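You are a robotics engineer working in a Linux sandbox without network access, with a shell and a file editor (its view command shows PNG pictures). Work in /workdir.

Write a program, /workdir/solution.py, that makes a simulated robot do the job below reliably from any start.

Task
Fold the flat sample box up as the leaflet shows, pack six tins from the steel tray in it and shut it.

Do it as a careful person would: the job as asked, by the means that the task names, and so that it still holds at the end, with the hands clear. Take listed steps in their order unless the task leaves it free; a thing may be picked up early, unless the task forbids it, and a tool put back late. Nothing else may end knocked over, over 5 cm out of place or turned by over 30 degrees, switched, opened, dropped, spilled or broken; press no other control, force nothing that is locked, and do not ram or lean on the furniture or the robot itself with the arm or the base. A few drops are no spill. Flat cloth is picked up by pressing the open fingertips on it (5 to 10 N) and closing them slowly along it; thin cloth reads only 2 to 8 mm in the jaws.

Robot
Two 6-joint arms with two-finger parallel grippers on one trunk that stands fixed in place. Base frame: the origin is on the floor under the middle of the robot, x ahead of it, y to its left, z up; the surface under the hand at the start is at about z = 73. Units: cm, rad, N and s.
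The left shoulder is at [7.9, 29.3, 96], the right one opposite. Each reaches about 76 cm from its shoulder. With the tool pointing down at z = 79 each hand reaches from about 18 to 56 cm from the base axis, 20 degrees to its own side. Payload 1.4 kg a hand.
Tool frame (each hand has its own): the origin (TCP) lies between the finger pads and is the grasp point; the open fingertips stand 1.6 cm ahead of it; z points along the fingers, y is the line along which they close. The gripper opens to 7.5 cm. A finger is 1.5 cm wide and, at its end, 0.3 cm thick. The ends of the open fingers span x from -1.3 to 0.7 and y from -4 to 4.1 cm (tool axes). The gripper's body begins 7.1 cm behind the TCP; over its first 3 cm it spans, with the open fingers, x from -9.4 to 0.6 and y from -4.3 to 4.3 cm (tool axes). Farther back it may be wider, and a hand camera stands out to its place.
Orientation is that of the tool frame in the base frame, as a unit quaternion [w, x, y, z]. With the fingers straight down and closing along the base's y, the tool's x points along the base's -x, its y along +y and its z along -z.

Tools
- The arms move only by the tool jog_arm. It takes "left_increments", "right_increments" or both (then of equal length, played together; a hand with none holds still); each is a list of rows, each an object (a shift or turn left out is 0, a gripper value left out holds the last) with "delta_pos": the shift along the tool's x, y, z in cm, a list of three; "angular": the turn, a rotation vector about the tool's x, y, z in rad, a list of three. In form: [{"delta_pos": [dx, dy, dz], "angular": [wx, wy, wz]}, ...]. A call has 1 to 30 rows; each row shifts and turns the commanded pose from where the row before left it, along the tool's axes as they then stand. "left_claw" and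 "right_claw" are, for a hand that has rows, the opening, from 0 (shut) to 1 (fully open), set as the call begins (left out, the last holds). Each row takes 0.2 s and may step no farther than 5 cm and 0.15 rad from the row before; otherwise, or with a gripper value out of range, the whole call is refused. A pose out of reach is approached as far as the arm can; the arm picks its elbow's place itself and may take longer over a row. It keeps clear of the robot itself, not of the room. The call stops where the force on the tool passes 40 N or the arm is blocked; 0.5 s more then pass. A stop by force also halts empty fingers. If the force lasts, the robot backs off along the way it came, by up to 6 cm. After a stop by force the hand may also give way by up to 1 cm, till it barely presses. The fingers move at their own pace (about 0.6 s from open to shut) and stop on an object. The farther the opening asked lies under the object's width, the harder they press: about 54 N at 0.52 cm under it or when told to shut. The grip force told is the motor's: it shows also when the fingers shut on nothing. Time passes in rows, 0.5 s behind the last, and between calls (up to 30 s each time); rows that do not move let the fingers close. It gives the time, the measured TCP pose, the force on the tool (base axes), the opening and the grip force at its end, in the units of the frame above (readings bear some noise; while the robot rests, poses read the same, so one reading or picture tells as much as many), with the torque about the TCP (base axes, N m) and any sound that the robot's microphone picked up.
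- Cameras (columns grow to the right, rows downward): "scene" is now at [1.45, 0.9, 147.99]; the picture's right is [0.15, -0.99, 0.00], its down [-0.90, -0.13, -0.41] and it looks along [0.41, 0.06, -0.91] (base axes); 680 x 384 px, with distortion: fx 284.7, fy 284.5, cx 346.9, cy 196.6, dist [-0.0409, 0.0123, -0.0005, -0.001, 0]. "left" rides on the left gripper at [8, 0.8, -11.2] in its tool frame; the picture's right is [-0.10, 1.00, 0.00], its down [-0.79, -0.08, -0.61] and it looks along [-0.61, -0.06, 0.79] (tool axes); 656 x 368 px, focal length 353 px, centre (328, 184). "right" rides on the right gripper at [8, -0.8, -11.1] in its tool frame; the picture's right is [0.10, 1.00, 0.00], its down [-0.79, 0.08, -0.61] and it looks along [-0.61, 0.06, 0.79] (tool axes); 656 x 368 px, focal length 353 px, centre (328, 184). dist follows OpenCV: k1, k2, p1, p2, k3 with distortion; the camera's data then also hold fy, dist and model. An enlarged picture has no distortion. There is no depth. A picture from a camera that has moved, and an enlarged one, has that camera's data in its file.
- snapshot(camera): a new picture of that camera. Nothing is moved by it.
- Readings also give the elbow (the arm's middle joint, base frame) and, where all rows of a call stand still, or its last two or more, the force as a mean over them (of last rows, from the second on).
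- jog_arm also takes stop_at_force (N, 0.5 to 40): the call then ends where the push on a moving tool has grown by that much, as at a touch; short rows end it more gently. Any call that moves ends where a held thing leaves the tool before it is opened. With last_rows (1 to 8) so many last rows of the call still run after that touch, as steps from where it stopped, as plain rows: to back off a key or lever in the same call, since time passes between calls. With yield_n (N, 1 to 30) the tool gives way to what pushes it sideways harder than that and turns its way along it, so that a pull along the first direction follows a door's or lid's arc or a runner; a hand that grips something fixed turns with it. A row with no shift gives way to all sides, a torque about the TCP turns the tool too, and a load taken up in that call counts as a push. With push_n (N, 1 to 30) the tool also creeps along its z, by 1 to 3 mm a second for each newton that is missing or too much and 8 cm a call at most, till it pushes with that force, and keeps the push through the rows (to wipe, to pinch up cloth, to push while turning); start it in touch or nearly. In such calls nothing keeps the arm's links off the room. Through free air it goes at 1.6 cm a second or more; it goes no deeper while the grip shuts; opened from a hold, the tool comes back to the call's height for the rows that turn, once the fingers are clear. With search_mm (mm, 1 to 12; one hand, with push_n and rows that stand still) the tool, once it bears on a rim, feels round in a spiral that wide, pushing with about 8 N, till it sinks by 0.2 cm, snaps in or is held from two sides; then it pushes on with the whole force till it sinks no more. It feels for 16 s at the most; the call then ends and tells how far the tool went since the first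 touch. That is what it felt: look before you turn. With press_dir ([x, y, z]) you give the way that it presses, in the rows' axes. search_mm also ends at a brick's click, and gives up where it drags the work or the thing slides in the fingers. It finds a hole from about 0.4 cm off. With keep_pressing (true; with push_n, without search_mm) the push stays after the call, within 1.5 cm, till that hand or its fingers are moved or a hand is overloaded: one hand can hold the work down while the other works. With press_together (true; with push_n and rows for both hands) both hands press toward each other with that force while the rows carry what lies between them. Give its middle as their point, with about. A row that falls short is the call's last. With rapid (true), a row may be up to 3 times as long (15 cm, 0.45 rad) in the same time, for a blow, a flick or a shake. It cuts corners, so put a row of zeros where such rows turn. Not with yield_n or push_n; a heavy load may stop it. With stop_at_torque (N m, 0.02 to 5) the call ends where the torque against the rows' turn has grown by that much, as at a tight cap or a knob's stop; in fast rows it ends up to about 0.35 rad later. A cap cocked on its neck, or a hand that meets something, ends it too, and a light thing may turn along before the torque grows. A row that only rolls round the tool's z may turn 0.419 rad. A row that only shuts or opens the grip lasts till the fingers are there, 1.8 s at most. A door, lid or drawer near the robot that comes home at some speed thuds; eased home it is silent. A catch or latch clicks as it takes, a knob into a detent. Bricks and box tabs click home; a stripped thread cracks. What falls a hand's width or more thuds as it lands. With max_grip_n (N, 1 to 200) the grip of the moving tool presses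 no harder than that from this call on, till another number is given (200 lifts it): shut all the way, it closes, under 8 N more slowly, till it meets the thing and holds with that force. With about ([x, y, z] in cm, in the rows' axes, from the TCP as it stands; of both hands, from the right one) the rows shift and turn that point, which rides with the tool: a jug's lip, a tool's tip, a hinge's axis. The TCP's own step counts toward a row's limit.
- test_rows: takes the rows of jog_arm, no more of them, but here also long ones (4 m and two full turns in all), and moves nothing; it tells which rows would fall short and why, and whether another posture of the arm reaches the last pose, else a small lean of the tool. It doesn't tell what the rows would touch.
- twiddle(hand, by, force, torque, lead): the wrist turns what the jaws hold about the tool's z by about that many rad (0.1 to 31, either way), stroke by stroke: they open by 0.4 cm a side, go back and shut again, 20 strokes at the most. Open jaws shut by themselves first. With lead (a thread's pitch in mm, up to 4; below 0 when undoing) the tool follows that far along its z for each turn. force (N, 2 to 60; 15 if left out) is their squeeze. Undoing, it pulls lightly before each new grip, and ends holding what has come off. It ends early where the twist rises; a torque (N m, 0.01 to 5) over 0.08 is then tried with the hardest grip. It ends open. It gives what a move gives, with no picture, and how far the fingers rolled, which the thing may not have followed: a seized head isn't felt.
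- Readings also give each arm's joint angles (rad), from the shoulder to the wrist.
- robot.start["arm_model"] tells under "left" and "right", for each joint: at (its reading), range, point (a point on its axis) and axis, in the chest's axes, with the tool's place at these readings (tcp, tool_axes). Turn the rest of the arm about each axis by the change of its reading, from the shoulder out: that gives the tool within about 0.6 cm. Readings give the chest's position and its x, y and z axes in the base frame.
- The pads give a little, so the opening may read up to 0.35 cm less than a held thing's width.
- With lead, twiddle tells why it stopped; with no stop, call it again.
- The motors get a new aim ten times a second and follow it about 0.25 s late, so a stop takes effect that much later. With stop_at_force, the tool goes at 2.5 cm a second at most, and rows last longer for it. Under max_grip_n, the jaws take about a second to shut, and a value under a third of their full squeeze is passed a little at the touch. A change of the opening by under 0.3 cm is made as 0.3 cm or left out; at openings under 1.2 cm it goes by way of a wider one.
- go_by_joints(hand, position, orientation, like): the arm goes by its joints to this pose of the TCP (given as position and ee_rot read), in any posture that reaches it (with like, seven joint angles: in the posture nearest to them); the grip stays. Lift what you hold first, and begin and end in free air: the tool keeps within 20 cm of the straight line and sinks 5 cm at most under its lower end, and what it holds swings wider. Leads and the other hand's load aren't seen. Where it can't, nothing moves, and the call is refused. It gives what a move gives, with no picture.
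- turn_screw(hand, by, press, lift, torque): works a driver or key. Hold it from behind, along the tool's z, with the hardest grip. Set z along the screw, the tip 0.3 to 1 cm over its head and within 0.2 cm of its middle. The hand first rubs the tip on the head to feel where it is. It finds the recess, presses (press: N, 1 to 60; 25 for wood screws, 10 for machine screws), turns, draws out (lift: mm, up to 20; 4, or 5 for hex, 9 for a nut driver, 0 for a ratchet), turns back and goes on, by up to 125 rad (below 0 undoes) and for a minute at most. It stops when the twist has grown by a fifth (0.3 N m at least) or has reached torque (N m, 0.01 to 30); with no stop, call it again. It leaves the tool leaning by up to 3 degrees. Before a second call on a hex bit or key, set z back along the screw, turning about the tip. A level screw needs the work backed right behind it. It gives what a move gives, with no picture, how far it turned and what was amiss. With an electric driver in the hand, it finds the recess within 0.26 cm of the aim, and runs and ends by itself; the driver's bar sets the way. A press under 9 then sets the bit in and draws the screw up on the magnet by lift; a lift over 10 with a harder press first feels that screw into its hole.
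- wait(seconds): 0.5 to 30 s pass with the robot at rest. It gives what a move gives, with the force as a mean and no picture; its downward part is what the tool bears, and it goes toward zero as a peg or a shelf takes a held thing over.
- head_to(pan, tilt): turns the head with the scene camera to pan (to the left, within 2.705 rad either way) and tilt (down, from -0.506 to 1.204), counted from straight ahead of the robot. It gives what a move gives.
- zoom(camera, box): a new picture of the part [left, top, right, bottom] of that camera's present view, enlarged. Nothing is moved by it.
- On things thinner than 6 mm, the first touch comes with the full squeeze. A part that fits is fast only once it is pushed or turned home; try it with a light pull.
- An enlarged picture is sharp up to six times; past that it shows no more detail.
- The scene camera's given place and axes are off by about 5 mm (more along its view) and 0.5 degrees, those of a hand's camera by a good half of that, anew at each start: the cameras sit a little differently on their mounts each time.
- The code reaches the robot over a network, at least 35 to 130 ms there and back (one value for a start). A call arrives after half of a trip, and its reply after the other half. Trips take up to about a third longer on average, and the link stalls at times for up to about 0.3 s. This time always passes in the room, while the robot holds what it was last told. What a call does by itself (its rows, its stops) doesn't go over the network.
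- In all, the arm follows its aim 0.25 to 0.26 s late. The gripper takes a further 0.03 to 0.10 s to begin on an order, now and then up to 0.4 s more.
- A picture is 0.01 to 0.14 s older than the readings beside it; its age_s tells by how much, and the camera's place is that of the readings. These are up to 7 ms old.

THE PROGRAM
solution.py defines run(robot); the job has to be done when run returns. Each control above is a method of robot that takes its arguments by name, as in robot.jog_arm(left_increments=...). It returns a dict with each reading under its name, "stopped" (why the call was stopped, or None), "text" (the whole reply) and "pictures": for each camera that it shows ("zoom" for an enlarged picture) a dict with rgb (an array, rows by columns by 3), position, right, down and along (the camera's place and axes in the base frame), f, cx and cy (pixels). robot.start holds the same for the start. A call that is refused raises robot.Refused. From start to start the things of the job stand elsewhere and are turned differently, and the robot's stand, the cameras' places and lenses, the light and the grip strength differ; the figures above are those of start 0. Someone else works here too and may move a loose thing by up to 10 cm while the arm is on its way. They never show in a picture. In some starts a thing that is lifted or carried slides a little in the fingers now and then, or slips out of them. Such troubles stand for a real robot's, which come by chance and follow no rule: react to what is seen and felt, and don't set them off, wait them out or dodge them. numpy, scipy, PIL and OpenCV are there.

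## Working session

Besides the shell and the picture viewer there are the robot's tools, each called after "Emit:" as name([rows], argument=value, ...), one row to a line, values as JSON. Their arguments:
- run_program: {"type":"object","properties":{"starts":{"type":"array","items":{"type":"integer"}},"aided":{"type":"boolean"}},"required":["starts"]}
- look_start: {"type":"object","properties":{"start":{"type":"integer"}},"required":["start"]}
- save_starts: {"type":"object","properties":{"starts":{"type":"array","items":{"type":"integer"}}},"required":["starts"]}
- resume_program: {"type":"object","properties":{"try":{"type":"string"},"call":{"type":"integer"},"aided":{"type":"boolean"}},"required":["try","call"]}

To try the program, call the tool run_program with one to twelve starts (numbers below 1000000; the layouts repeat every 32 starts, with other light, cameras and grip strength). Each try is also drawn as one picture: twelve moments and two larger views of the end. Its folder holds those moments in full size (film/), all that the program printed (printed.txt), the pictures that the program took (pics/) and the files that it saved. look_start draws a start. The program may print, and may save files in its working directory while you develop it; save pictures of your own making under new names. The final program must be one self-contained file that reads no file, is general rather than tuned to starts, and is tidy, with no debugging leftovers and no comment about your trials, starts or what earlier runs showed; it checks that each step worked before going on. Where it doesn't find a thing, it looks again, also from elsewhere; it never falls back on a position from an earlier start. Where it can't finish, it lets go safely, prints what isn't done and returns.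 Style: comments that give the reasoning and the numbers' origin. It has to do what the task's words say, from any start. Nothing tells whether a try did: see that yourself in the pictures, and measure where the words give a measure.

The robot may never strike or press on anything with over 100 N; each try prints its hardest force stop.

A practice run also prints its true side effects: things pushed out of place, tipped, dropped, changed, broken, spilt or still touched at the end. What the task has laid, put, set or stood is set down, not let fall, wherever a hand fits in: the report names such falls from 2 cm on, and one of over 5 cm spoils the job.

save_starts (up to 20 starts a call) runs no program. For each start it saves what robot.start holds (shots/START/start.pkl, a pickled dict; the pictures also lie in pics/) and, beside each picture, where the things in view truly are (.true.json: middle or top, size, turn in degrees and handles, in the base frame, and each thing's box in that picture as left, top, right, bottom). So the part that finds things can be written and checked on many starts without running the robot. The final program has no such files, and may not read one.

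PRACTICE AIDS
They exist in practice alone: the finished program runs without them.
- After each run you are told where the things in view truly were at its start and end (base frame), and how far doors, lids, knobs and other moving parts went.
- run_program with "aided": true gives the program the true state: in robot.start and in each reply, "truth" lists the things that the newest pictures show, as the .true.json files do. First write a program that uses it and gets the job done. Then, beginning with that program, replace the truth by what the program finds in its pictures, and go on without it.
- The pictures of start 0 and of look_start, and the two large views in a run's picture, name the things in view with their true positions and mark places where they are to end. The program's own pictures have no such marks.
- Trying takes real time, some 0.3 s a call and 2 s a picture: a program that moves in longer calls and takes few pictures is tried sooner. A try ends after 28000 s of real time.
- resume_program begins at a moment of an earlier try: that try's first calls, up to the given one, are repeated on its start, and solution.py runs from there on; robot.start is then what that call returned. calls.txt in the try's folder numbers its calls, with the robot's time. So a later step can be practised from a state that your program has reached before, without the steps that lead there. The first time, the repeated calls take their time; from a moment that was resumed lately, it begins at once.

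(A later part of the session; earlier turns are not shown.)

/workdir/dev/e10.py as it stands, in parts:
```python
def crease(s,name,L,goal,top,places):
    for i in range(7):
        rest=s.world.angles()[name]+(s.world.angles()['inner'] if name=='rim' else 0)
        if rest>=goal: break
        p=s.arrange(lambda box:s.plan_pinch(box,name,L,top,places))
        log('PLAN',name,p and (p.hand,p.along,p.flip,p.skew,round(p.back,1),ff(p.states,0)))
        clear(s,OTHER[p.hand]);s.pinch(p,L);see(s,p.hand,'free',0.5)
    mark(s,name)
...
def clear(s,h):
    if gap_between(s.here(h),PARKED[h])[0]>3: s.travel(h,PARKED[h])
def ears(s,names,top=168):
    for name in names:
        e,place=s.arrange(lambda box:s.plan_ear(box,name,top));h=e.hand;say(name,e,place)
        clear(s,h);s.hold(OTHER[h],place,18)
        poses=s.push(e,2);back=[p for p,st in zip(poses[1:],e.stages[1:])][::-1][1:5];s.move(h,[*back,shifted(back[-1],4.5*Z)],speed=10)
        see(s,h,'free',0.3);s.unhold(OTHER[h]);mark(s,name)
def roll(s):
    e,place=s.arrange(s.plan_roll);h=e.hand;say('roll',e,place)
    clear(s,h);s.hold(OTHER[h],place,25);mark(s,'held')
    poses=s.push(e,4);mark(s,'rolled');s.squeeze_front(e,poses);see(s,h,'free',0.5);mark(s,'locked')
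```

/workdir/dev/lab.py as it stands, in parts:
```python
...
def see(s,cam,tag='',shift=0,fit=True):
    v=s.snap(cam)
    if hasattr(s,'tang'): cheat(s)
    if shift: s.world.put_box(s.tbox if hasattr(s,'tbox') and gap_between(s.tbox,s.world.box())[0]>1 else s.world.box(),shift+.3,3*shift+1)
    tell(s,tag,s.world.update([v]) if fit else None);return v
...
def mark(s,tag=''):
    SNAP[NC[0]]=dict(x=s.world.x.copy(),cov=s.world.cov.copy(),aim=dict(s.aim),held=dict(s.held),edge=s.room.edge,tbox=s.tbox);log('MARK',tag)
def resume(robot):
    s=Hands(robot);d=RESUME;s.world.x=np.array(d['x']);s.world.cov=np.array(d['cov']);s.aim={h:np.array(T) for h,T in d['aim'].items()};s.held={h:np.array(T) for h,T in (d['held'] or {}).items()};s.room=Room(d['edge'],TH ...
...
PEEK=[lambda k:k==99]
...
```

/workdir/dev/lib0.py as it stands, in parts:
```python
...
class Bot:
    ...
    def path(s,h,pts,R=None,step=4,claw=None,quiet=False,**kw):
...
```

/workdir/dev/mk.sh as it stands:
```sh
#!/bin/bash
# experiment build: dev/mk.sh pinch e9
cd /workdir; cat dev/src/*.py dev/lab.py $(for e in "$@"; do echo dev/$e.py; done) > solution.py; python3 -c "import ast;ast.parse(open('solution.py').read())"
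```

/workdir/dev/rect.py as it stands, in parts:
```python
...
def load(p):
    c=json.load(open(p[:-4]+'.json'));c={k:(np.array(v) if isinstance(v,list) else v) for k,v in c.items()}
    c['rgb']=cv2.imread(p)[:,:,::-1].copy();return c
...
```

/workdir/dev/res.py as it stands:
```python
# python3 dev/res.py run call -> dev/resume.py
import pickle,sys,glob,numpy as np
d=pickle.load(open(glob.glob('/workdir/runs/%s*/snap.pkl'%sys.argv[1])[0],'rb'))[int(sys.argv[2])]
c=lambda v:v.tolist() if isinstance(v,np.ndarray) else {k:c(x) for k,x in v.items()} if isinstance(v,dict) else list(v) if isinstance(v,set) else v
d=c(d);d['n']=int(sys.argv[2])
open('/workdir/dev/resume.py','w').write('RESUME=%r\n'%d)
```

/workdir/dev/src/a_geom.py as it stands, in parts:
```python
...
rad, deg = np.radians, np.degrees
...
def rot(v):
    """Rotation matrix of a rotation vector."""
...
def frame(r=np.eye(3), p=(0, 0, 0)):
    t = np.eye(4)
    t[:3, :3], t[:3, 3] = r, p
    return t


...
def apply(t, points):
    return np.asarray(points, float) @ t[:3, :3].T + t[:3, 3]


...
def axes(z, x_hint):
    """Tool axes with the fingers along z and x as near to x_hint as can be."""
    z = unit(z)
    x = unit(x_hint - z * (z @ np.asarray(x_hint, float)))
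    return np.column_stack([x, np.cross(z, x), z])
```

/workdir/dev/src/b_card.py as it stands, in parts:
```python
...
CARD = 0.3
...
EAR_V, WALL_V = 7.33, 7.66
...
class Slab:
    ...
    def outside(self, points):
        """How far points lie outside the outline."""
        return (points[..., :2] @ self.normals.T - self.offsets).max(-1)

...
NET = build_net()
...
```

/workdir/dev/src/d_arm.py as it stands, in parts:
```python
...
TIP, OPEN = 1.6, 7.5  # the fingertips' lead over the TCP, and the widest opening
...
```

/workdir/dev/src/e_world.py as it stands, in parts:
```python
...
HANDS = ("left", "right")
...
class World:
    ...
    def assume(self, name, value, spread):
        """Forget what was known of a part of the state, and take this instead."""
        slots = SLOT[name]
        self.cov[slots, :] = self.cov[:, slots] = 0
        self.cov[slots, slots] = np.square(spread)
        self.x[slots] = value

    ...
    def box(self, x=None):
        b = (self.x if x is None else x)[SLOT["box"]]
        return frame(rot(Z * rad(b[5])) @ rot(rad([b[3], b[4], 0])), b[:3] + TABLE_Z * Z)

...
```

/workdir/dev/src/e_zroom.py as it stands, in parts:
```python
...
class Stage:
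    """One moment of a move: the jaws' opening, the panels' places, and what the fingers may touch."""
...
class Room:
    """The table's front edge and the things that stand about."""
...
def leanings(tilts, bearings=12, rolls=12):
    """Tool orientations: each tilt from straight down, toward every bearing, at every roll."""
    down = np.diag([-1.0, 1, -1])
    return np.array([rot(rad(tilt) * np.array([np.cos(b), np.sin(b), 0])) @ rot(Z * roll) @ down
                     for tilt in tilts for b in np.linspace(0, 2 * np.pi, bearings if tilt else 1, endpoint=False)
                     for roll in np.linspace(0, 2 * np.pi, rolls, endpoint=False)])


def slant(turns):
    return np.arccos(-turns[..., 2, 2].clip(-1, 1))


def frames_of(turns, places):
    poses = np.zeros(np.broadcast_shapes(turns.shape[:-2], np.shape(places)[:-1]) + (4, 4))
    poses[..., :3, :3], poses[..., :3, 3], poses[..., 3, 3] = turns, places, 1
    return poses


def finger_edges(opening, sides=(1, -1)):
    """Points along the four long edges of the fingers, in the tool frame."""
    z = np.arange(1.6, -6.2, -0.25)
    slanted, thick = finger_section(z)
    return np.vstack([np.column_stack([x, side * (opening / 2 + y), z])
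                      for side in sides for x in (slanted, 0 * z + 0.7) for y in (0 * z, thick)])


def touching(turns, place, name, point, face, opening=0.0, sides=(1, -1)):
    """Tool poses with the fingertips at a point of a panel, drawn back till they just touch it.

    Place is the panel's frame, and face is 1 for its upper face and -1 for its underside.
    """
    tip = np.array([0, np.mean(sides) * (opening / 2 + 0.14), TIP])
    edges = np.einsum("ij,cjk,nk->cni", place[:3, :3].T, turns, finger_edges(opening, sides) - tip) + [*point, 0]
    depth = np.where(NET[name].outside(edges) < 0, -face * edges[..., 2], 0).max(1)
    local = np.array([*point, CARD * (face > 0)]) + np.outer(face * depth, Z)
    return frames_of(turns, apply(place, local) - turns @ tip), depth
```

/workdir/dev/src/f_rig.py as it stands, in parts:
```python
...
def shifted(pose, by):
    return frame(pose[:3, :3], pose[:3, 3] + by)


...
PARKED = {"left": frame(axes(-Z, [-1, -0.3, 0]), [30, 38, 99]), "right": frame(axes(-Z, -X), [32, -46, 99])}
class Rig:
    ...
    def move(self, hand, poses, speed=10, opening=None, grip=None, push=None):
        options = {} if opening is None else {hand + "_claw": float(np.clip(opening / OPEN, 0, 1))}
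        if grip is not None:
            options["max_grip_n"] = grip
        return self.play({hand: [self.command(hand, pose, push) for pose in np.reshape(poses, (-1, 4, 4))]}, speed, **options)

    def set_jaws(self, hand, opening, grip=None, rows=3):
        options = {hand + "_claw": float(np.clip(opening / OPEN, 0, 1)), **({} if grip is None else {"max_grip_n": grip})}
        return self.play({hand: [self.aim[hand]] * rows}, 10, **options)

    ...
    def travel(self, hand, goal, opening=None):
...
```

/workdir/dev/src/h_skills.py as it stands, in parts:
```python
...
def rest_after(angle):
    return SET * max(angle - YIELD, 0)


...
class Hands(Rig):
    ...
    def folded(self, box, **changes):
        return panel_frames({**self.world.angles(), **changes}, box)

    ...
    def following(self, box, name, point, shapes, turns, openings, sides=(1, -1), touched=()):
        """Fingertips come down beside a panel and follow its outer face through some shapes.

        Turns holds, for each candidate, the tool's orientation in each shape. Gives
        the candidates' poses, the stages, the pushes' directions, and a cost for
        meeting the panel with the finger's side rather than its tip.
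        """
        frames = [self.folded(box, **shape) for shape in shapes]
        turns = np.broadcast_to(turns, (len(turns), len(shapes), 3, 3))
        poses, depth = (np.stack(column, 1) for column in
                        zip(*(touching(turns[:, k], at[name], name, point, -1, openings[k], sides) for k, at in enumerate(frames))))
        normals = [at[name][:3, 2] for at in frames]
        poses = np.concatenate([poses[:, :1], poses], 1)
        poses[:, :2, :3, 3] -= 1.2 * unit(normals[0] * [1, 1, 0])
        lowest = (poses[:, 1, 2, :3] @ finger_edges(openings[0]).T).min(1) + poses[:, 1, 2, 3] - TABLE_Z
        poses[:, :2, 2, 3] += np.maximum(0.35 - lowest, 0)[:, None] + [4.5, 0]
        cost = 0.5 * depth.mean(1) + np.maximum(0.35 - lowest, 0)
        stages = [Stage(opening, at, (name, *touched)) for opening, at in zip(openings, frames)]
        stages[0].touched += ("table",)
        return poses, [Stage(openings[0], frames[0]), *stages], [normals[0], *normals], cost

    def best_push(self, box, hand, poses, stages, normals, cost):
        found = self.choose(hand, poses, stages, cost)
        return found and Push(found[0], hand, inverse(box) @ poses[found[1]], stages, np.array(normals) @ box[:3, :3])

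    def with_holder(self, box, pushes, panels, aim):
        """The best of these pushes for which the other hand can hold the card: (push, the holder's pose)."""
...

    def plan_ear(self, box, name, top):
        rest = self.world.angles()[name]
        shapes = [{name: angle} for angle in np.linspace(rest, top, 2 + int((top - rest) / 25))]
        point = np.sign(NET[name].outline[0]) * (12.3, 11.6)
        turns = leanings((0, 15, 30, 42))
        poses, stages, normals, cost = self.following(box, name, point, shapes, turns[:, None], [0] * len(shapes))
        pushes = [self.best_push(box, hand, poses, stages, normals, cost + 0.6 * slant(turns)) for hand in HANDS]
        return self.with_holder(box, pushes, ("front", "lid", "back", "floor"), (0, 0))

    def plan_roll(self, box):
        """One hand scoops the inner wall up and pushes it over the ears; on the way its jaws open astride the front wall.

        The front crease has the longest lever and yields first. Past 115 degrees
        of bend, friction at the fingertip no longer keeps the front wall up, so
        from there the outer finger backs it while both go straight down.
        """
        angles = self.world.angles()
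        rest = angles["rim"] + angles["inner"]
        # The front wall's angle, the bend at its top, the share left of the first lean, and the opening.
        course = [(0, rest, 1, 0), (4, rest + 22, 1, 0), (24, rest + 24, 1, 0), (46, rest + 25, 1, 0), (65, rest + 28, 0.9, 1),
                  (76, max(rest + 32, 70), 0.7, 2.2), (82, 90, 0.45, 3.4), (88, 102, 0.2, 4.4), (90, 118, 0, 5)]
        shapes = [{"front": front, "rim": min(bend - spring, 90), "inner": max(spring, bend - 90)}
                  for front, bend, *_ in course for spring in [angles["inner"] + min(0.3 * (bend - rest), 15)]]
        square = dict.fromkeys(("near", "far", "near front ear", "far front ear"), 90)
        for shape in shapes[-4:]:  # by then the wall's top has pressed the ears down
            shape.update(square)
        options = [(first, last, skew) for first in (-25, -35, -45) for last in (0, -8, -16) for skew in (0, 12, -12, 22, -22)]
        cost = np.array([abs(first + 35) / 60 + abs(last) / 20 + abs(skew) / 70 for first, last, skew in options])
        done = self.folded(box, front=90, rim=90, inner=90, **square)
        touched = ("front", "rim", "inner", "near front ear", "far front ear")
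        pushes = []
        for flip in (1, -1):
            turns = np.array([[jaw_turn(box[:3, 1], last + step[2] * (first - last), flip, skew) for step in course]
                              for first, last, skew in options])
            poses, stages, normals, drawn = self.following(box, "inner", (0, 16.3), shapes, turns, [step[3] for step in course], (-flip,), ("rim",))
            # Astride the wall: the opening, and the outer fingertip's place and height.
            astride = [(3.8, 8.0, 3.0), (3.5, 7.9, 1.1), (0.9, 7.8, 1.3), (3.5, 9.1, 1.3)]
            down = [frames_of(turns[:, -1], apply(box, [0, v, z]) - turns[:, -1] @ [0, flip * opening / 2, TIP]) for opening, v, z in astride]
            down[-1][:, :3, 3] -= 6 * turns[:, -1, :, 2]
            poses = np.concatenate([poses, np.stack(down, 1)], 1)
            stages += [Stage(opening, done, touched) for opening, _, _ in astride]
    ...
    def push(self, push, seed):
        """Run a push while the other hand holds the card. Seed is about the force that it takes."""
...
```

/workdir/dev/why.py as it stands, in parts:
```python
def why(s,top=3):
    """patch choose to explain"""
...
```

View /tmp/m.png

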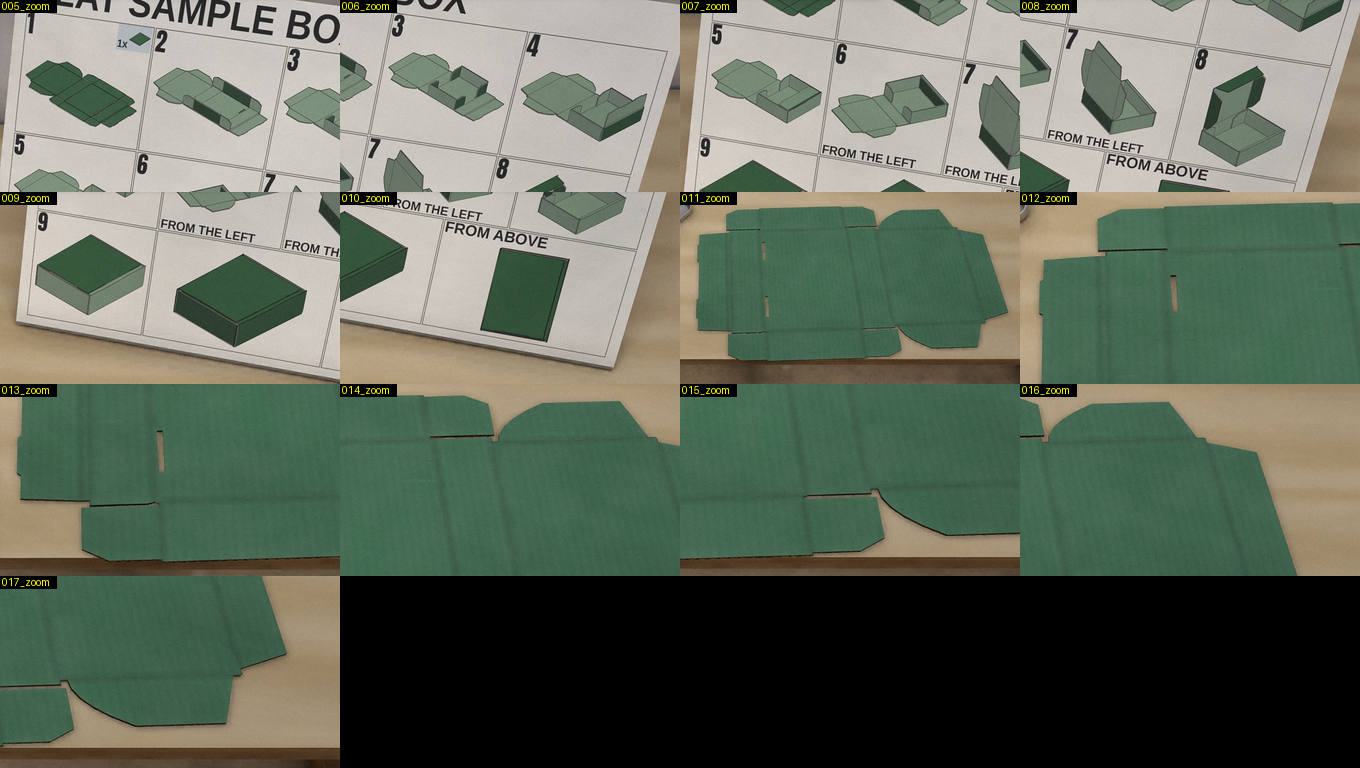

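```bash
cd /workdir && python3 - <<'E'
import re
p='dev/src/h_skills.py';s=open(p).read()
a=s.index('    def plan_ear(');b=s.index('    def plan_roll(')
new='''    def plan_ear(self, box, name, top):
        """One hand takes an ear by its faces from above and turns it about its crease.

        The grip also keeps the side leaning out a little. A side that leans in
        would press the ear's corner on the card below, where it jams.
        """
        side, angles = NET[name].parent, self.world.angles()
        lean, signs = min(angles[side], 82), np.sign(NET[name].outline[0])
        shapes = [{}] * 2 + [{side: lean, name: angle} for angle in np.linspace(angles[name], top, 9)[1:]]
        shapes += [{side: lean, name: (top + rest_after(top)) / 2}] + [{name: rest_after(top)}] * 2
        frames = [self.folded(box, **shape) for shape in shapes]
        openings = [3.0] * 2 + [CARD] * 9 + [2.4] * 2
        options = [(flip, skew) for flip in (1, -1) for skew in (0, 12, -12, 24, -24)]
        # With the fingers' slanted edges toward the crease, the grip lies farther out on the ear.
        grips = np.array([frame(axes(-signs[0] * X, flip * signs[1] * Y) @ rot(Y * rad(skew)),
                                [*(signs * (13.5, EAR_V + 4.2 + 0.4 * flip)), CARD / 2]) for flip, skew in options])
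        poses = np.stack([at[name] @ grips for at in frames], 1)
        for k in (0, -1):
            poses[:, k, :3, 3] += 3.8 * signs[0] * frames[k][name][:3, 0]
        stages = [Stage(opening, at, (name, side)) for opening, at in zip(openings, frames)]
        cost = np.array([abs(skew) / 30 + 0.1 * flip for flip, skew in options])
        pushes = [self.best_push(box, hand, poses, stages, [Z] * len(stages), cost) for hand in HANDS]
        return self.with_holder(box, pushes, ("front", "lid", "back", "floor"), (0, 0))

    def turn_ear(self, plan):
        hand = plan.hand
        self.travel(hand, self.world.box() @ plan.poses[0], plan.stages[0].opening)
        self.check(hand)
        poses = self.world.box() @ plan.poses
        self.move(hand, poses[:2], speed=7)
        self.set_jaws(hand, 0, 30, rows=5)
        self.peek(hand, 30)
        self.move(hand, poses[2:6], speed=8)
        self.peek(hand, 31)
        self.move(hand, poses[6:-3], speed=8)
        self.peek(hand, 32)
        self.move(hand, poses[-3:-1], speed=10)
        self.set_jaws(hand, plan.stages[-1].opening, rows=2)
        self.move(hand, poses[-1], speed=10)

'''
s=s[:a]+new+s[b:]
open(p,'w').write(s)
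p='dev/e10.py';s=open(p).read()
a=s.index("        poses=s.push(e,2)");b=s.index("        see(s,h,'free',0.3);s.unhold")
s=s[:a]+"        s.turn_ear(e)\n"+s[b:]
open(p,'w').write(s)
E
cat > dev/e14.py <<'E'
def main(robot,S):
    s=resume(robot);S.append(s);PEEK[0]=lambda k:k>=20
    ears(s,['far back ear','near back ear','far front ear','near front ear'],160)
    PEEK[0]=lambda k:True
    roll(s)
    s.travel('left',PARKED['left']);clear(s,'right');see(s,'scene','free');mark(s,'end')
E
cat dev/why.py dev/plan1.py dev/load.py; python3 dev/res.py 036 277; dev/mk.sh resume e10 e14
```

```text
def why(s,top=3):
    """patch choose to explain"""
    old=s.choose
    def choose(hand,poses,stages,cost,other=None,batch=250):
        r=old(hand,poses,stages,cost,other,batch)
        if r is None:
            q,room=arm_angles(hand,poses);k=room.min(1).argmax()
            ok=np.flatnonzero(room.min(1)>0.05)
            print(hand,'n',len(poses),'reachable',len(ok),'best room',np.round(room[k],2),'q',np.round(q[k,room[k].argmin()],2))
            if len(ok):
                ok=ok[:300];sp=np.array([s.room.spare(hand,poses[ok][:,[j]],[st],other) for j,st in enumerate(stages)]).T
                for i in np.argsort(-sp.min(1))[:top]: print('   ',ok[i],np.round(sp[i],1))
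        else: print(hand,'ok',r)
        return r
    s.choose=choose
import sys;sys.path.insert(0,'dev')
from load import *
class R: start=pickle.load(open('shots/10/start.pkl','rb'))
s=Hands(R);s.room=Room(25,{})
for k,v in dict(near=66,far=70,rim=22.3,inner=2.9).items(): s.world.assume(k,v,1)
for n in ['far back ear','near back ear','far front ear','near front ear']: s.world.assume(n,82,1)
def ff(v,n=1): return ','.join('%.*f'%(n,x) for x in np.ravel(v))
p=s.plan_roll(frame(rot(Z*rad(6)),[39.4,-20,73]))
if p:
  for T,st in zip(p[0].poses,p[0].stages): print(ff(apply(T,TIP*Z)),ff(T[:3,2],2),st.opening)
  print(ff(p[1][:3,3]),ff(p[1][:3,2],2))
for x in (38,46):
  print('x',x)
  for yaw in (45,15,0,-30,-60,-90):
    row='';t=time.time()
    for y in (-30,-24,-18,-12,-6,0):
        p=s.plan_roll(frame(rot(Z*rad(yaw)),[x,y,73]));row+=' %s'%(p[0].hand[0]+'%+.1f'%p[0].merit if p else '  .  ')
    print('%4d'%yaw,row,'%.1f s'%(time.time()-t))
import pickle,sys,glob,time,json
exec(''.join(open(f).read() for f in sorted(glob.glob('/workdir/dev/src/*.py'))))
np.set_printoptions(precision=2,suppress=True,linewidth=220)
def draw(w,view,x=None):
    im=np.clip(255*(view.rgb/255)**0.7,0,255).astype(np.uint8)[:,:,::-1].copy()
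    idx,px,n=visible_cuts(view,w.camera(view,x),w.frames(x))
    o=find_edges(view,px,n,np.full(len(px),3.))
    for p,k in zip(px,o): cv2.circle(im,(int(round(p[0])),int(round(p[1]))),1,(0,0,255) if not abs(k)<1.5 else (255,255,0),-1)
    im[view.hidden>0]//=2
    return im
```

```bash
cd /workdir && cat > dev/plan2.py <<'E'
import sys;sys.path.insert(0,'dev')
from load import *
exec(open('dev/why.py').read())
class R: start=pickle.load(open('shots/10/start.pkl','rb'))
def ff(v,n=1): return ','.join('%.*f'%(n,x) for x in np.ravel(v))
s=Hands(R);s.room=Room(25,{})
for k,v in dict(near=82,far=86,rim=12.3,inner=10).items(): s.world.assume(k,v,1)
E=['far back ear','near back ear','far front ear','near front ear']
for n in E: s.world.assume(n,-14,1)
for n in E:
  print(n)
  for x in (38,46):
   for yaw in (30,5,-30):
    row='';t=time.time()
    for y in (-30,-25,-18,-10):
        p=s.plan_ear(frame(rot(Z*rad(yaw)),[x,y,73]),n,160);row+=' %s'%(p[0].hand[0]+'%+.1f'%p[0].merit+'(%3.0f,%3.0f)'%tuple(p[1][:2,3]) if p else '      .       ')
    print(x,'%4d'%yaw,row,'%.1f s'%(time.time()-t))
  s.world.assume(n,86,1)
E
python3 dev/plan2.py
```

```text
far back ear
38   30        .              .              .        r+0.5( -0, 10) 0.4 s
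38    5  r-0.5( -1,  3) r+0.6( -0, 10) r+0.6( -2, 10) r+0.6( -2, 10) 0.8 s
38  -30  r+0.6( -1,  5) r+0.6( -3, 10) r+0.6( -5,  9) r+0.7( -5,  9) 0.8 s
46   30        .              .              .              .        0.0 s
46    5        .              .              .              .        0.0 s
46  -30  r+0.6( -3, 10) r+0.6( -1, 10) r+0.6( -3, 10) r+0.7( -5,  9) 0.8 s
near back ear
38   30  r+0.9(  0, 10) r+1.0(  0, 10) r+1.0( -0, 10) r+1.0(  2, 10) 0.7 s
38    5  r+0.9( -1, 11) r+0.9(  0, 10) r+0.9( -1, 10) r+0.8( -0, 10) 0.6 s
38  -30        .              .              .              .        0.0 s
46   30  r+1.0(  0, 10) r+1.0(  0, 10) r+1.0(  0, 10) r+1.0( -0, 10) 0.7 s
46    5  r+1.0( -5, 10) r+1.0(  0, 10) r+0.9(  0, 10) r+0.9(  0, 10) 0.6 s
46  -30  r+0.5( -8, 10)       .              .        l+0.4(  4,-20) 0.9 s
far front ear
38   30        .              .              .              .        2.3 s
38    5  r+0.7( -8, 10) r-0.0( -6, 10)       .              .        0.5 s
38  -30        .              .              .              .        0.0 s
46   30  r+0.7( -7, 11) r+0.7( -7, 11)       .              .        0.3 s
46    5        .              .              .              .        0.0 s
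46  -30        .              .              .              .        0.0 s
near front ear
38   30        .              .              .              .        0.0 s
38    5        .              .              .              .        0.0 s
38  -30        .              .              .        l+0.9(  2,-15) 0.9 s
46   30        .        r+0.8(  7, 11) r+0.8(  7, 11) r+0.8(  7, 11) 1.4 s
46    5        .              .              .              .        1.4 s
46  -30        .              .              .        l+0.9( -1,-15) 0.5 s
```

```bash
cd /workdir && grep -v STATE runs/031_start10/log.txt | awk '$1>=192 && $1<=222' | cut -c1-230
```

```text
192 PLAN far back ear right 0.4 -0.00,0.00,-1.00 0.07,1.00,0.00 -0.00,0.00,-1.00 hold -5.5,9.6,1.9 -0.00,0.00,-1.00
193 r tip -7.9,-21.0,24.3 z -0.00,0.00,-1.00 e 0.1,-0.1,-0.1 F 0,0,-3 M -0.01,0.01,-0.08 w 7.46 0
194 l tip -5.4,9.5,3.5 z 0.00,-0.00,-1.00 e 0.1,-0.1,0.1 F -4,10,1 M -0.06,-0.03,-0.07 w 0.0 42
195 LOOK check True 49/50 box 38.3,-24.8,0.0,0.0,-0.0,3.9 true 38.9,-25.2,4.0 {'far': (73, 72.7), 'near': (70, 70.6)}
196 l tip -5.5,9.6,1.0 z -0.00,0.00,-1.00 e 0.1,0.0,0.2 F 1,0,1 M 0.00,0.02,-0.00 w 0.0 41
197 l tip -5.4,9.6,0.4 z -0.00,0.00,-1.00 e 0.1,-0.0,0.3 F 4,-6,6 M 0.09,-0.01,-0.04 w 0.0 42
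198 l tip -5.4,9.6,0.2 z -0.01,0.00,-1.00 e 0.0,0.0,0.7 F 2,-2,9 M 0.09,0.00,-0.03 w 0.0 42
199 l tip -5.4,9.9,0.0 z -0.00,0.00,-1.00 e -0.1,-1.2,1.6 F 3,-3,16 M 0.18,0.04,-0.00 w 0.0 42
200 r tip 12.6,-11.0,6.4 z -0.00,0.00,-1.00 e -0.3,-0.0,-0.0 F -5,2,-1 M -0.05,-0.02,-0.06 w 2.05 0
201 LOOK check True 37/39 box 38.4,-24.7,-0.0,0.0,-0.0,3.8 true 38.9,-25.2,4.0 {'far': (73, 72.7), 'near': (70, 70.6)}
202 r tip 12.8,-11.0,2.0 z -0.00,0.00,-1.00 e -0.1,0.1,0.1 F -2,0,2 M -0.04,0.07,0.01 w 0.0 0
203 r tip 10.6,-11.5,2.1 z -0.03,0.01,-1.00 e 0.3,0.0,-0.2 F 7,-1,-1 M -0.01,0.08,-0.03 w 0.0 0
203 l tip -5.5,9.6,0.1 z 0.00,0.01,-1.00 e -0.4,-1.0,1.4 F 3,-4,14 M 0.13,0.14,-0.05 w 0.0 42
204 PEEK 38.9,-25.2,4.0 {'far back ear': 6.7, 'far': 81.2, 'near': 70.6}
205 r tip 9.7,-11.8,2.9 z -0.00,0.00,-1.00 e 0.2,0.1,-0.2 F 7,-1,-3 M 0.09,0.07,-0.07 w 0.0 0
205 l tip -5.5,9.7,0.1 z 0.00,0.01,-1.00 e -0.3,-0.8,1.1 F -5,6,11 M -0.01,0.11,-0.05 w 0.0 42
206 PEEK 38.9,-25.2,3.0 {'far back ear': 11.4, 'near': 70.6}
207 r tip 8.4,-11.2,3.4 z 0.01,-0.01,-1.00 e 0.5,-0.1,-0.2 F 7,-3,-3 M 0.05,-0.00,-0.03 w 0.0 0
207 l tip -5.5,9.6,0.2 z 0.01,0.00,-1.00 e -0.2,-0.8,1.0 F 3,-5,10 M 0.10,0.09,-0.06 w 0.0 41
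208 PEEK 38.9,-25.2,3.0 {'far back ear': 23.6, 'front': 2.1, 'far': 93.5}
209 r tip 6.7,-9.9,3.7 z -0.00,-0.01,-1.00 e 0.4,-0.3,-0.2 F 6,-3,-3 M -0.02,0.02,0.02 w 0.0 0
209 l tip -5.4,9.6,0.2 z 0.01,0.00,-1.00 e -0.1,-0.6,0.9 F -4,6,8 M 0.02,0.02,-0.09 w 0.0 42
210 PEEK 38.8,-25.3,3.0 {'far back ear': 62.7, 'front': 1.9, 'back': -1.6, 'far': 90.8, 'near': 70.6}
211 r tip 6.2,-8.0,4.0 z -0.01,-0.01,-1.00 e 0.3,-0.4,-0.2 F 6,-3,-2 M 0.05,-0.02,0.04 w 0.0 0
211 l tip -5.5,9.6,0.3 z 0.00,0.01,-1.00 e -0.0,-0.5,0.8 F -3,4,8 M 0.09,0.03,-0.07 w 0.0 42
212 PEEK 38.8,-25.3,3.0 {'far back ear': 96.4, 'far': 84.6, 'near': 70.6}
213 r tip 6.1,-6.2,3.9 z -0.01,0.00,-1.00 e 0.0,-0.3,-0.3 F 5,-3,-2 M -0.05,0.00,0.05 w 0.0 0
213 l tip -5.5,9.6,0.2 z 0.00,0.01,-1.00 e 0.0,-0.5,0.7 F -3,6,6 M 0.06,0.04,-0.04 w 0.0 42
214 PEEK 38.8,-25.3,3.0 {'far back ear': 119.9, 'far': 77.5, 'near': 70.6}
215 r tip 7.0,-4.5,3.9 z -0.00,0.00,-1.00 e -0.0,-0.1,-0.1 F -5,-1,2 M -0.02,-0.07,0.05 w 0.0 0
215 l tip -5.5,9.6,0.3 z 0.00,-0.00,-1.00 e 0.1,-0.4,0.6 F 4,-6,8 M 0.11,0.02,-0.01 w 0.0 42
216 PEEK 38.8,-25.3,3.0 {'far back ear': 140.6, 'far': 70.2, 'near': 70.6}
217 r tip 8.3,-3.6,3.3 z -0.01,0.00,-1.00 e -0.1,-0.1,-0.0 F -6,0,2 M -0.02,0.00,0.00 w 0.0 0
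217 l tip -5.6,9.5,0.3 z 0.00,-0.00,-1.00 e 0.1,-0.4,0.6 F 3,-6,7 M 0.12,-0.02,-0.04 w 0.0 42
218 PEEK 38.8,-25.3,3.0 {'far back ear': 158.7, 'far': 67.9, 'near': 70.6}
219 r tip 6.3,-6.2,8.2 z -0.01,0.00,-1.00 e -0.1,-0.1,-0.2 F 1,-0,-2 M -0.04,-0.04,-0.02 w 0.0 0
220 LOOK free True 70/73 box 38.4,-24.9,0.0,-0.0,0.0,3.1 true 38.8,-25.3,3.0 {'far': (64, 64.2), 'far back ear': (81, 81.6), 'near': (70, 70.6), 'near back ear': (-2, None)}
221 l tip -5.6,9.8,3.1 z -0.01,0.01,-1.00 e 0.1,0.1,-0.2 F -0,1,-3 M -0.04,-0.04,0.04 w 0.0 42
221 MARK far back ear
221 PLAN near back ear right 0.4 0.00,0.00,-1.00 0.05,1.00,0.00 0.00,0.00,-1.00 hold 0.5,10.1,2.0 0.12,-0.23,-0.97
222 r tip -7.5,-20.6,24.2 z -0.00,0.00,-1.00 e 0.1,0.1,-0.3 F 1,0,-2 M -0.03,-0.06,-0.05 w 0.0 0
```

```bash
cd /workdir && cp dev/src/h_skills.py /tmp/h_facegrip.py && python3 - <<'E'
p='dev/src/e_zroom.py';s=open(p).read()
a=s.index('def touching(')
s=s[:a]+'''def touching(turns, place, name, point, face, opening=0.0, sides=(1, -1)):
    """Tool poses with the fingertips at a point of a panel, drawn back till they just touch it.

    Place is the panel's frame, and face is 1 for its upper face and -1 for its underside.
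    Also gives how far up the finger the touch may come, if angles are off by 5 degrees.
    """
    tip = np.array([0, np.mean(sides) * (opening / 2 + 0.14), TIP])
    local = finger_edges(opening, sides) - tip
    edges = local @ np.swapaxes(place[:3, :3].T @ turns, 1, 2) + [*point, 0]
    depths = np.where(NET[name].outside(edges) < 0, -face * edges[..., 2], -9)
    up = -local[(depths - 0.09 * local[:, 2]).argmax(1), 2]
    seat = np.array([*point, CARD * (face > 0)]) + np.outer(face * np.maximum(depths.max(1), 0), Z)
    return frames_of(turns, apply(place, seat) - turns @ tip), up
'''
open(p,'w').write(s)
p='dev/src/h_skills.py';s=open(p).read()
s=s.replace("poses, depth = (np.stack","poses, up = (np.stack").replace("cost = 0.5 * depth.mean(1) + np","cost = 0.3 * up.mean(1) + np")
a=s.index('    def plan_ear(');b=s.index('    def plan_roll(')
new='''    def plan_ear(self, box, name, top):
        """Shut fingertips push an ear round, while the other hand holds the card.

        A side that has been folded gives a degree to half a newton centimetre, and
        where it leans in, the ear's corner jams on the card below. So the tips push
        low down, and rise a little on their way to keep the side leaning out.
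        """
        side, angles = NET[name].parent, self.world.angles()
        sweep = np.linspace(angles[name], top, 2 + int((top - angles[name]) / 25))
        lean = np.interp(sweep, (10, 60, 120, 160), (angles[side], 81, 81, angles[side]))
        shapes = [{name: angle, side: min(upright, angles[side])} for angle, upright in zip(sweep, lean)]
        signs = np.sign(NET[name].outline[0])
        middle = leanings((0, 12, 24, 36), 8, 8)
        turns = np.concatenate([np.stack([rot(Z * rad(share * signs.prod() * (angle - 70))) @ middle for angle in sweep], 1)
                                for share in (0, 0.35, 0.7)])
        poses, stages, normals, cost = self.following(box, name, signs * (10.7, 11.8), shapes, turns, [0] * len(shapes))
        pushes = [self.best_push(box, hand, poses, stages, normals, cost + 0.6 * slant(turns[:, 0])) for hand in HANDS]
        return self.with_holder(box, pushes, ("front", "lid", "back", "floor"), (0, 0))

'''
s=s[:a]+new+s[b:]
s=s.replace("poses[:, :2, 2, 3] += np.maximum(0.35 - lowest, 0)[:, None] + [4.5, 0]","poses[:, :2, 2, 3] += np.maximum(0.35 - lowest, 0)[:, None] + [5, 0]")
open(p,'w').write(s)
p='dev/e10.py';s=open(p).read()
s=s.replace("        s.turn_ear(e)\n","        poses=s.push(e,1.5);back=[p for p,st in zip(poses[1:],e.stages[1:])][::-1][1:5];s.move(h,[*back,shifted(back[-1],5*Z)],speed=10)\n")
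open(p,'w').write(s)
E
python3 dev/plan2.py
```

```text
far back ear
38   30  r-0.2( -1, 10) r-0.2( -0, 10) r-0.3(  0, 11) r-0.3( -2, 10) 1.8 s
38    5  r-0.1( -0, 10) r-0.2( -0, 10) r-0.2( -0, 10) r-0.3( -0, 10) 2.0 s
38  -30  r-0.1( -5, 10) r-0.1( -3, 10) r-0.0( -1, 10) r-0.4( -1, 10) 2.2 s
46   30  r-0.6(  0, 11) r-0.6( -1, 10) r-0.6( -1, 10) r-0.6( -1, 10) 1.3 s
46    5  r-0.3(  0, 11) r-0.3( -5, 10) r-0.2( -0, 10) r-0.3( -0, 10) 1.4 s
46  -30  r-0.3( -3, 10) r-0.0( -5, 10) r-0.3( -5, 10) r-0.4( -2, 10) 1.8 s
near back ear
38   30  r+0.1( -0, 10) r+0.1(  0, 10) r+0.2( -1, 10) r+0.1( -1, 10) 3.1 s
38    5  r-0.1( -1, 11) r-0.1( -1, 10) r-0.1( -1, 10) r-0.2( -0, 10) 3.5 s
38  -30  r-0.7( -1, 10) r-0.8( -1, 10) r-0.8(  3, 10) r-1.0(  0, 10) 3.3 s
46   30  r+0.2(  0, 10) r+0.2( -1, 10) r+0.2(  0, 10) r+0.2(  0, 10) 2.8 s
46    5  r+0.1(  0, 11) r+0.2(  0, 10) r+0.1( -1, 11) r+0.1( -0, 10) 3.1 s
46  -30  r-0.1( -3, 10) r-0.1( -5, 10) r-0.2( -5, 10) r-0.2( -2, 10) 3.3 s
far front ear
38   30  l-0.6( -1,-10) l-0.5( -1,-10) l-0.5( -1,-10) l-0.4( -1,-15) 5.0 s
38    5        .        l-0.8( -3,-10) l-0.6( -0,-10) l-0.5(  2,-15) 4.5 s
38  -30        .              .              .        l-1.1( -1,-15) 3.9 s
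46   30        .        l-0.6( -1,-10) l-0.5( -1,-10) l-0.5( -1,-10) 2.8 s
46    5        .              .        l-0.9( -3,-10) l-0.7( -3,-10) 2.3 s
46  -30        .              .              .              .        2.1 s
near front ear
38   30        .              .              .              .        3.1 s
38    5  l-0.9(  2, -5) l-0.6( -1,-10) l-0.7( -1,-10) l-0.7( -1,-10) 4.1 s
38  -30  l-0.7( -1, -5) l-0.4( -1, -5) l+0.0( -1,-10) l+0.1( -1,-10) 4.8 s
46   30        .        l-1.1( -1, -5) l-0.7(  3, -4) l-0.6(  3, -9) 3.1 s
46    5  l-0.9(  0, -9) l-0.3( -0, -5) l-0.3( -0, -5) l-0.1( -1,-15) 3.6 s
46  -30  l-1.3( -1, -5) l-0.8(  2, -3) l-0.4( -1, -5) l+0.0( -1,-10) 3.8 s
```

```bash
cd /workdir && sed -i 's/PEEK\[0\]=lambda k:k>=20/PEEK[0]=lambda k:k in(2,4,6,8)/' dev/e14.py && dev/mk.sh resume e10 e14
```

```text
(no output)
```

Emit:
resume_program(try="036_start10", call=277, aided=true)

```text
start 10: the program crashed; ended at 486 s after 98 calls; force stops 0; side effects: none; picture: runs/037_start10/film.png
truly, at the start (base frame, cm): flat sample box middle [38.3, -23.4, 73.1], turned -177.0 degrees; tin middle [41.4, 8.4, 74.5], turned 61.0 degrees; flat sample box inside top [38.3, -23.5, 73.3], turned -177.0 degrees; tin middle [51.5, 12.2, 74.5], turned 38.0 degrees; tin middle [37.7, 18.5, 74.5], turned 130.0 degrees; tin middle [48.3, 5.3, 74.5], turned 15.0 degrees; tin middle [44.6, 15.3, 74.5], turned 84.0 degrees; tin middle [34.5, 11.6, 74.5], turned 107.0 degrees; flat sample box front wall middle [37.8, -13.3, 73.1], turned to -0.0 degrees (shut 90.0, open 0.0); flat sample box wall top middle [37.7, -10.5, 73.1], turned to -0.0 degrees (shut 90.0, open 0.0); flat sample box inner wall middle [37.5, -7.7, 73.1], turned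 to -0.0 degrees (shut 90.0, open 0.0); flat sample box right front ear middle [25.7, -13.8, 73.1], turned to -0.0 degrees (shut 90.0, open 0.0); flat sample box right side middle [26.2, -24.0, 73.1], turned to 0.0 degrees (shut 90.0, open 0.0); flat sample box left front ear middle [49.9, -12.5, 73.1], turned to -0.0 degrees (shut 90.0, open 0.0); flat sample box left side middle [50.4, -22.8, 73.1], turned to 0.0 degrees (shut 90.0, open 0.0); flat sample box back wall middle [38.8, -33.5, 73.1], turned to -0.0 degrees (shut 90.0, open 0.0)
truly, at the end (base frame, cm): flat sample box middle [36.6, -22.3, 73.2], turned -176.0 degrees; flat sample box inside top [36.6, -22.4, 73.3], turned -176.0 degrees; tin middle [34.5, 11.6, 74.5], turned 107.0 degrees; flat sample box back wall middle [37.3, -32.4, 73.2], turned to -0.0 degrees (shut 90.0, open 0.0); flat sample box right front ear middle [28.5, -15.0, 76.4], turned to 81.3 degrees (shut 90.0, open 0.0); flat sample box right back ear middle [29.4, -30.4, 76.3], turned to 83.4 degrees (shut 90.0, open 0.0); flat sample box left back ear middle [46.4, -31.5, 75.7], turned to 20.9 degrees (shut 90.0, open 0.0); flat sample box inner wall middle [35.6, -6.8, 74.1], turned to 13.5 degrees (shut 90.0, open 0.0); flat sample box wall top middle [35.8, -9.4, 73.2], turned to 7.4 degrees (shut 90.0, open 0.0); flat sample box front wall middle [35.9, -12.2, 73.2], turned to 0.1 degrees (shut 90.0, open 0.0); flat sample box lid middle [37.9, -42.0, 73.1], turned to 0.0 degrees (shut 90.0, open 0.0); flat sample box right side middle [26.3, -23.0, 75.5], turned to 72.6 degrees (shut 90.0, open 0.0); flat sample box left side middle [46.7, -21.6, 75.6], turned to 78.6 degrees (shut 90.0, open 0.0); flat sample box right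 lid wing middle [26.9, -43.0, 73.2], turned to 0.2 degrees (shut 90.0, open 0.0); flat sample box left front ear middle [43.4, -13.8, 76.1], turned to 76.2 degrees (shut 90.0, open 0.0); flat sample box left lid wing middle [49.0, -41.5, 73.2], turned to 0.2 degrees (shut 90.0, open 0.0)
truly, parts that move: flat sample box front wall turns from 90 (shut) to 0 (open) degrees: -0 at the start, -0.2 to 2.2 on the way, 0.1 at the end; flat sample box wall top turns from 90 (shut) to 0 (open) degrees: -0 at the start, -0.1 to 25.2 on the way, 7.4 at the end; flat sample box inner wall turns from 90 (shut) to 0 (open) degrees: -0 at the start, -0.2 to 38.1 on the way, 13.5 at the end; flat sample box right front ear turns from 90 (shut) to 0 (open) degrees: -0 at the start, -2.9 to 158.1 on the way, 81.3 at the end; flat sample box right side turns from 90 (shut) to 0 (open) degrees: 0 at the start, 0 to 135.9 on the way, 72.6 at the end; flat sample box left front ear turns from 90 (shut) to 0 (open) degrees: -0 at the start, -13.7 to 149.7 on the way, 76.2 at the end; flat sample box left side turns from 90 (shut) to 0 (open) degrees: 0 at the start, 0 to 104 on the way, 78.6 at the end; flat sample box back wall turns from 90 (shut) to 0 (open) degrees: -0 at the start, -10 to 0.9 on the way, -0 at the end
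Traceback (most recent call last):
  File "solution.py", line 1373, in run
    try: main(robot,S)
         ~~~~^^^^^^^^^
  File "solution.py", line 1404, in main
    roll(s)
    ~~~~^^^
  File "solution.py", line 1397, in roll
    e,place=s.arrange(s.plan_roll);h=e.hand;say('roll',e,place)
            ~~~~~~~~~^^^^^^^^^^^^^
  File "solution.py", line 1306, in arrange
    raise Trouble("the hands can't reach the box for this")
<run_path>.Trouble: the hands can't reach the box for this
```

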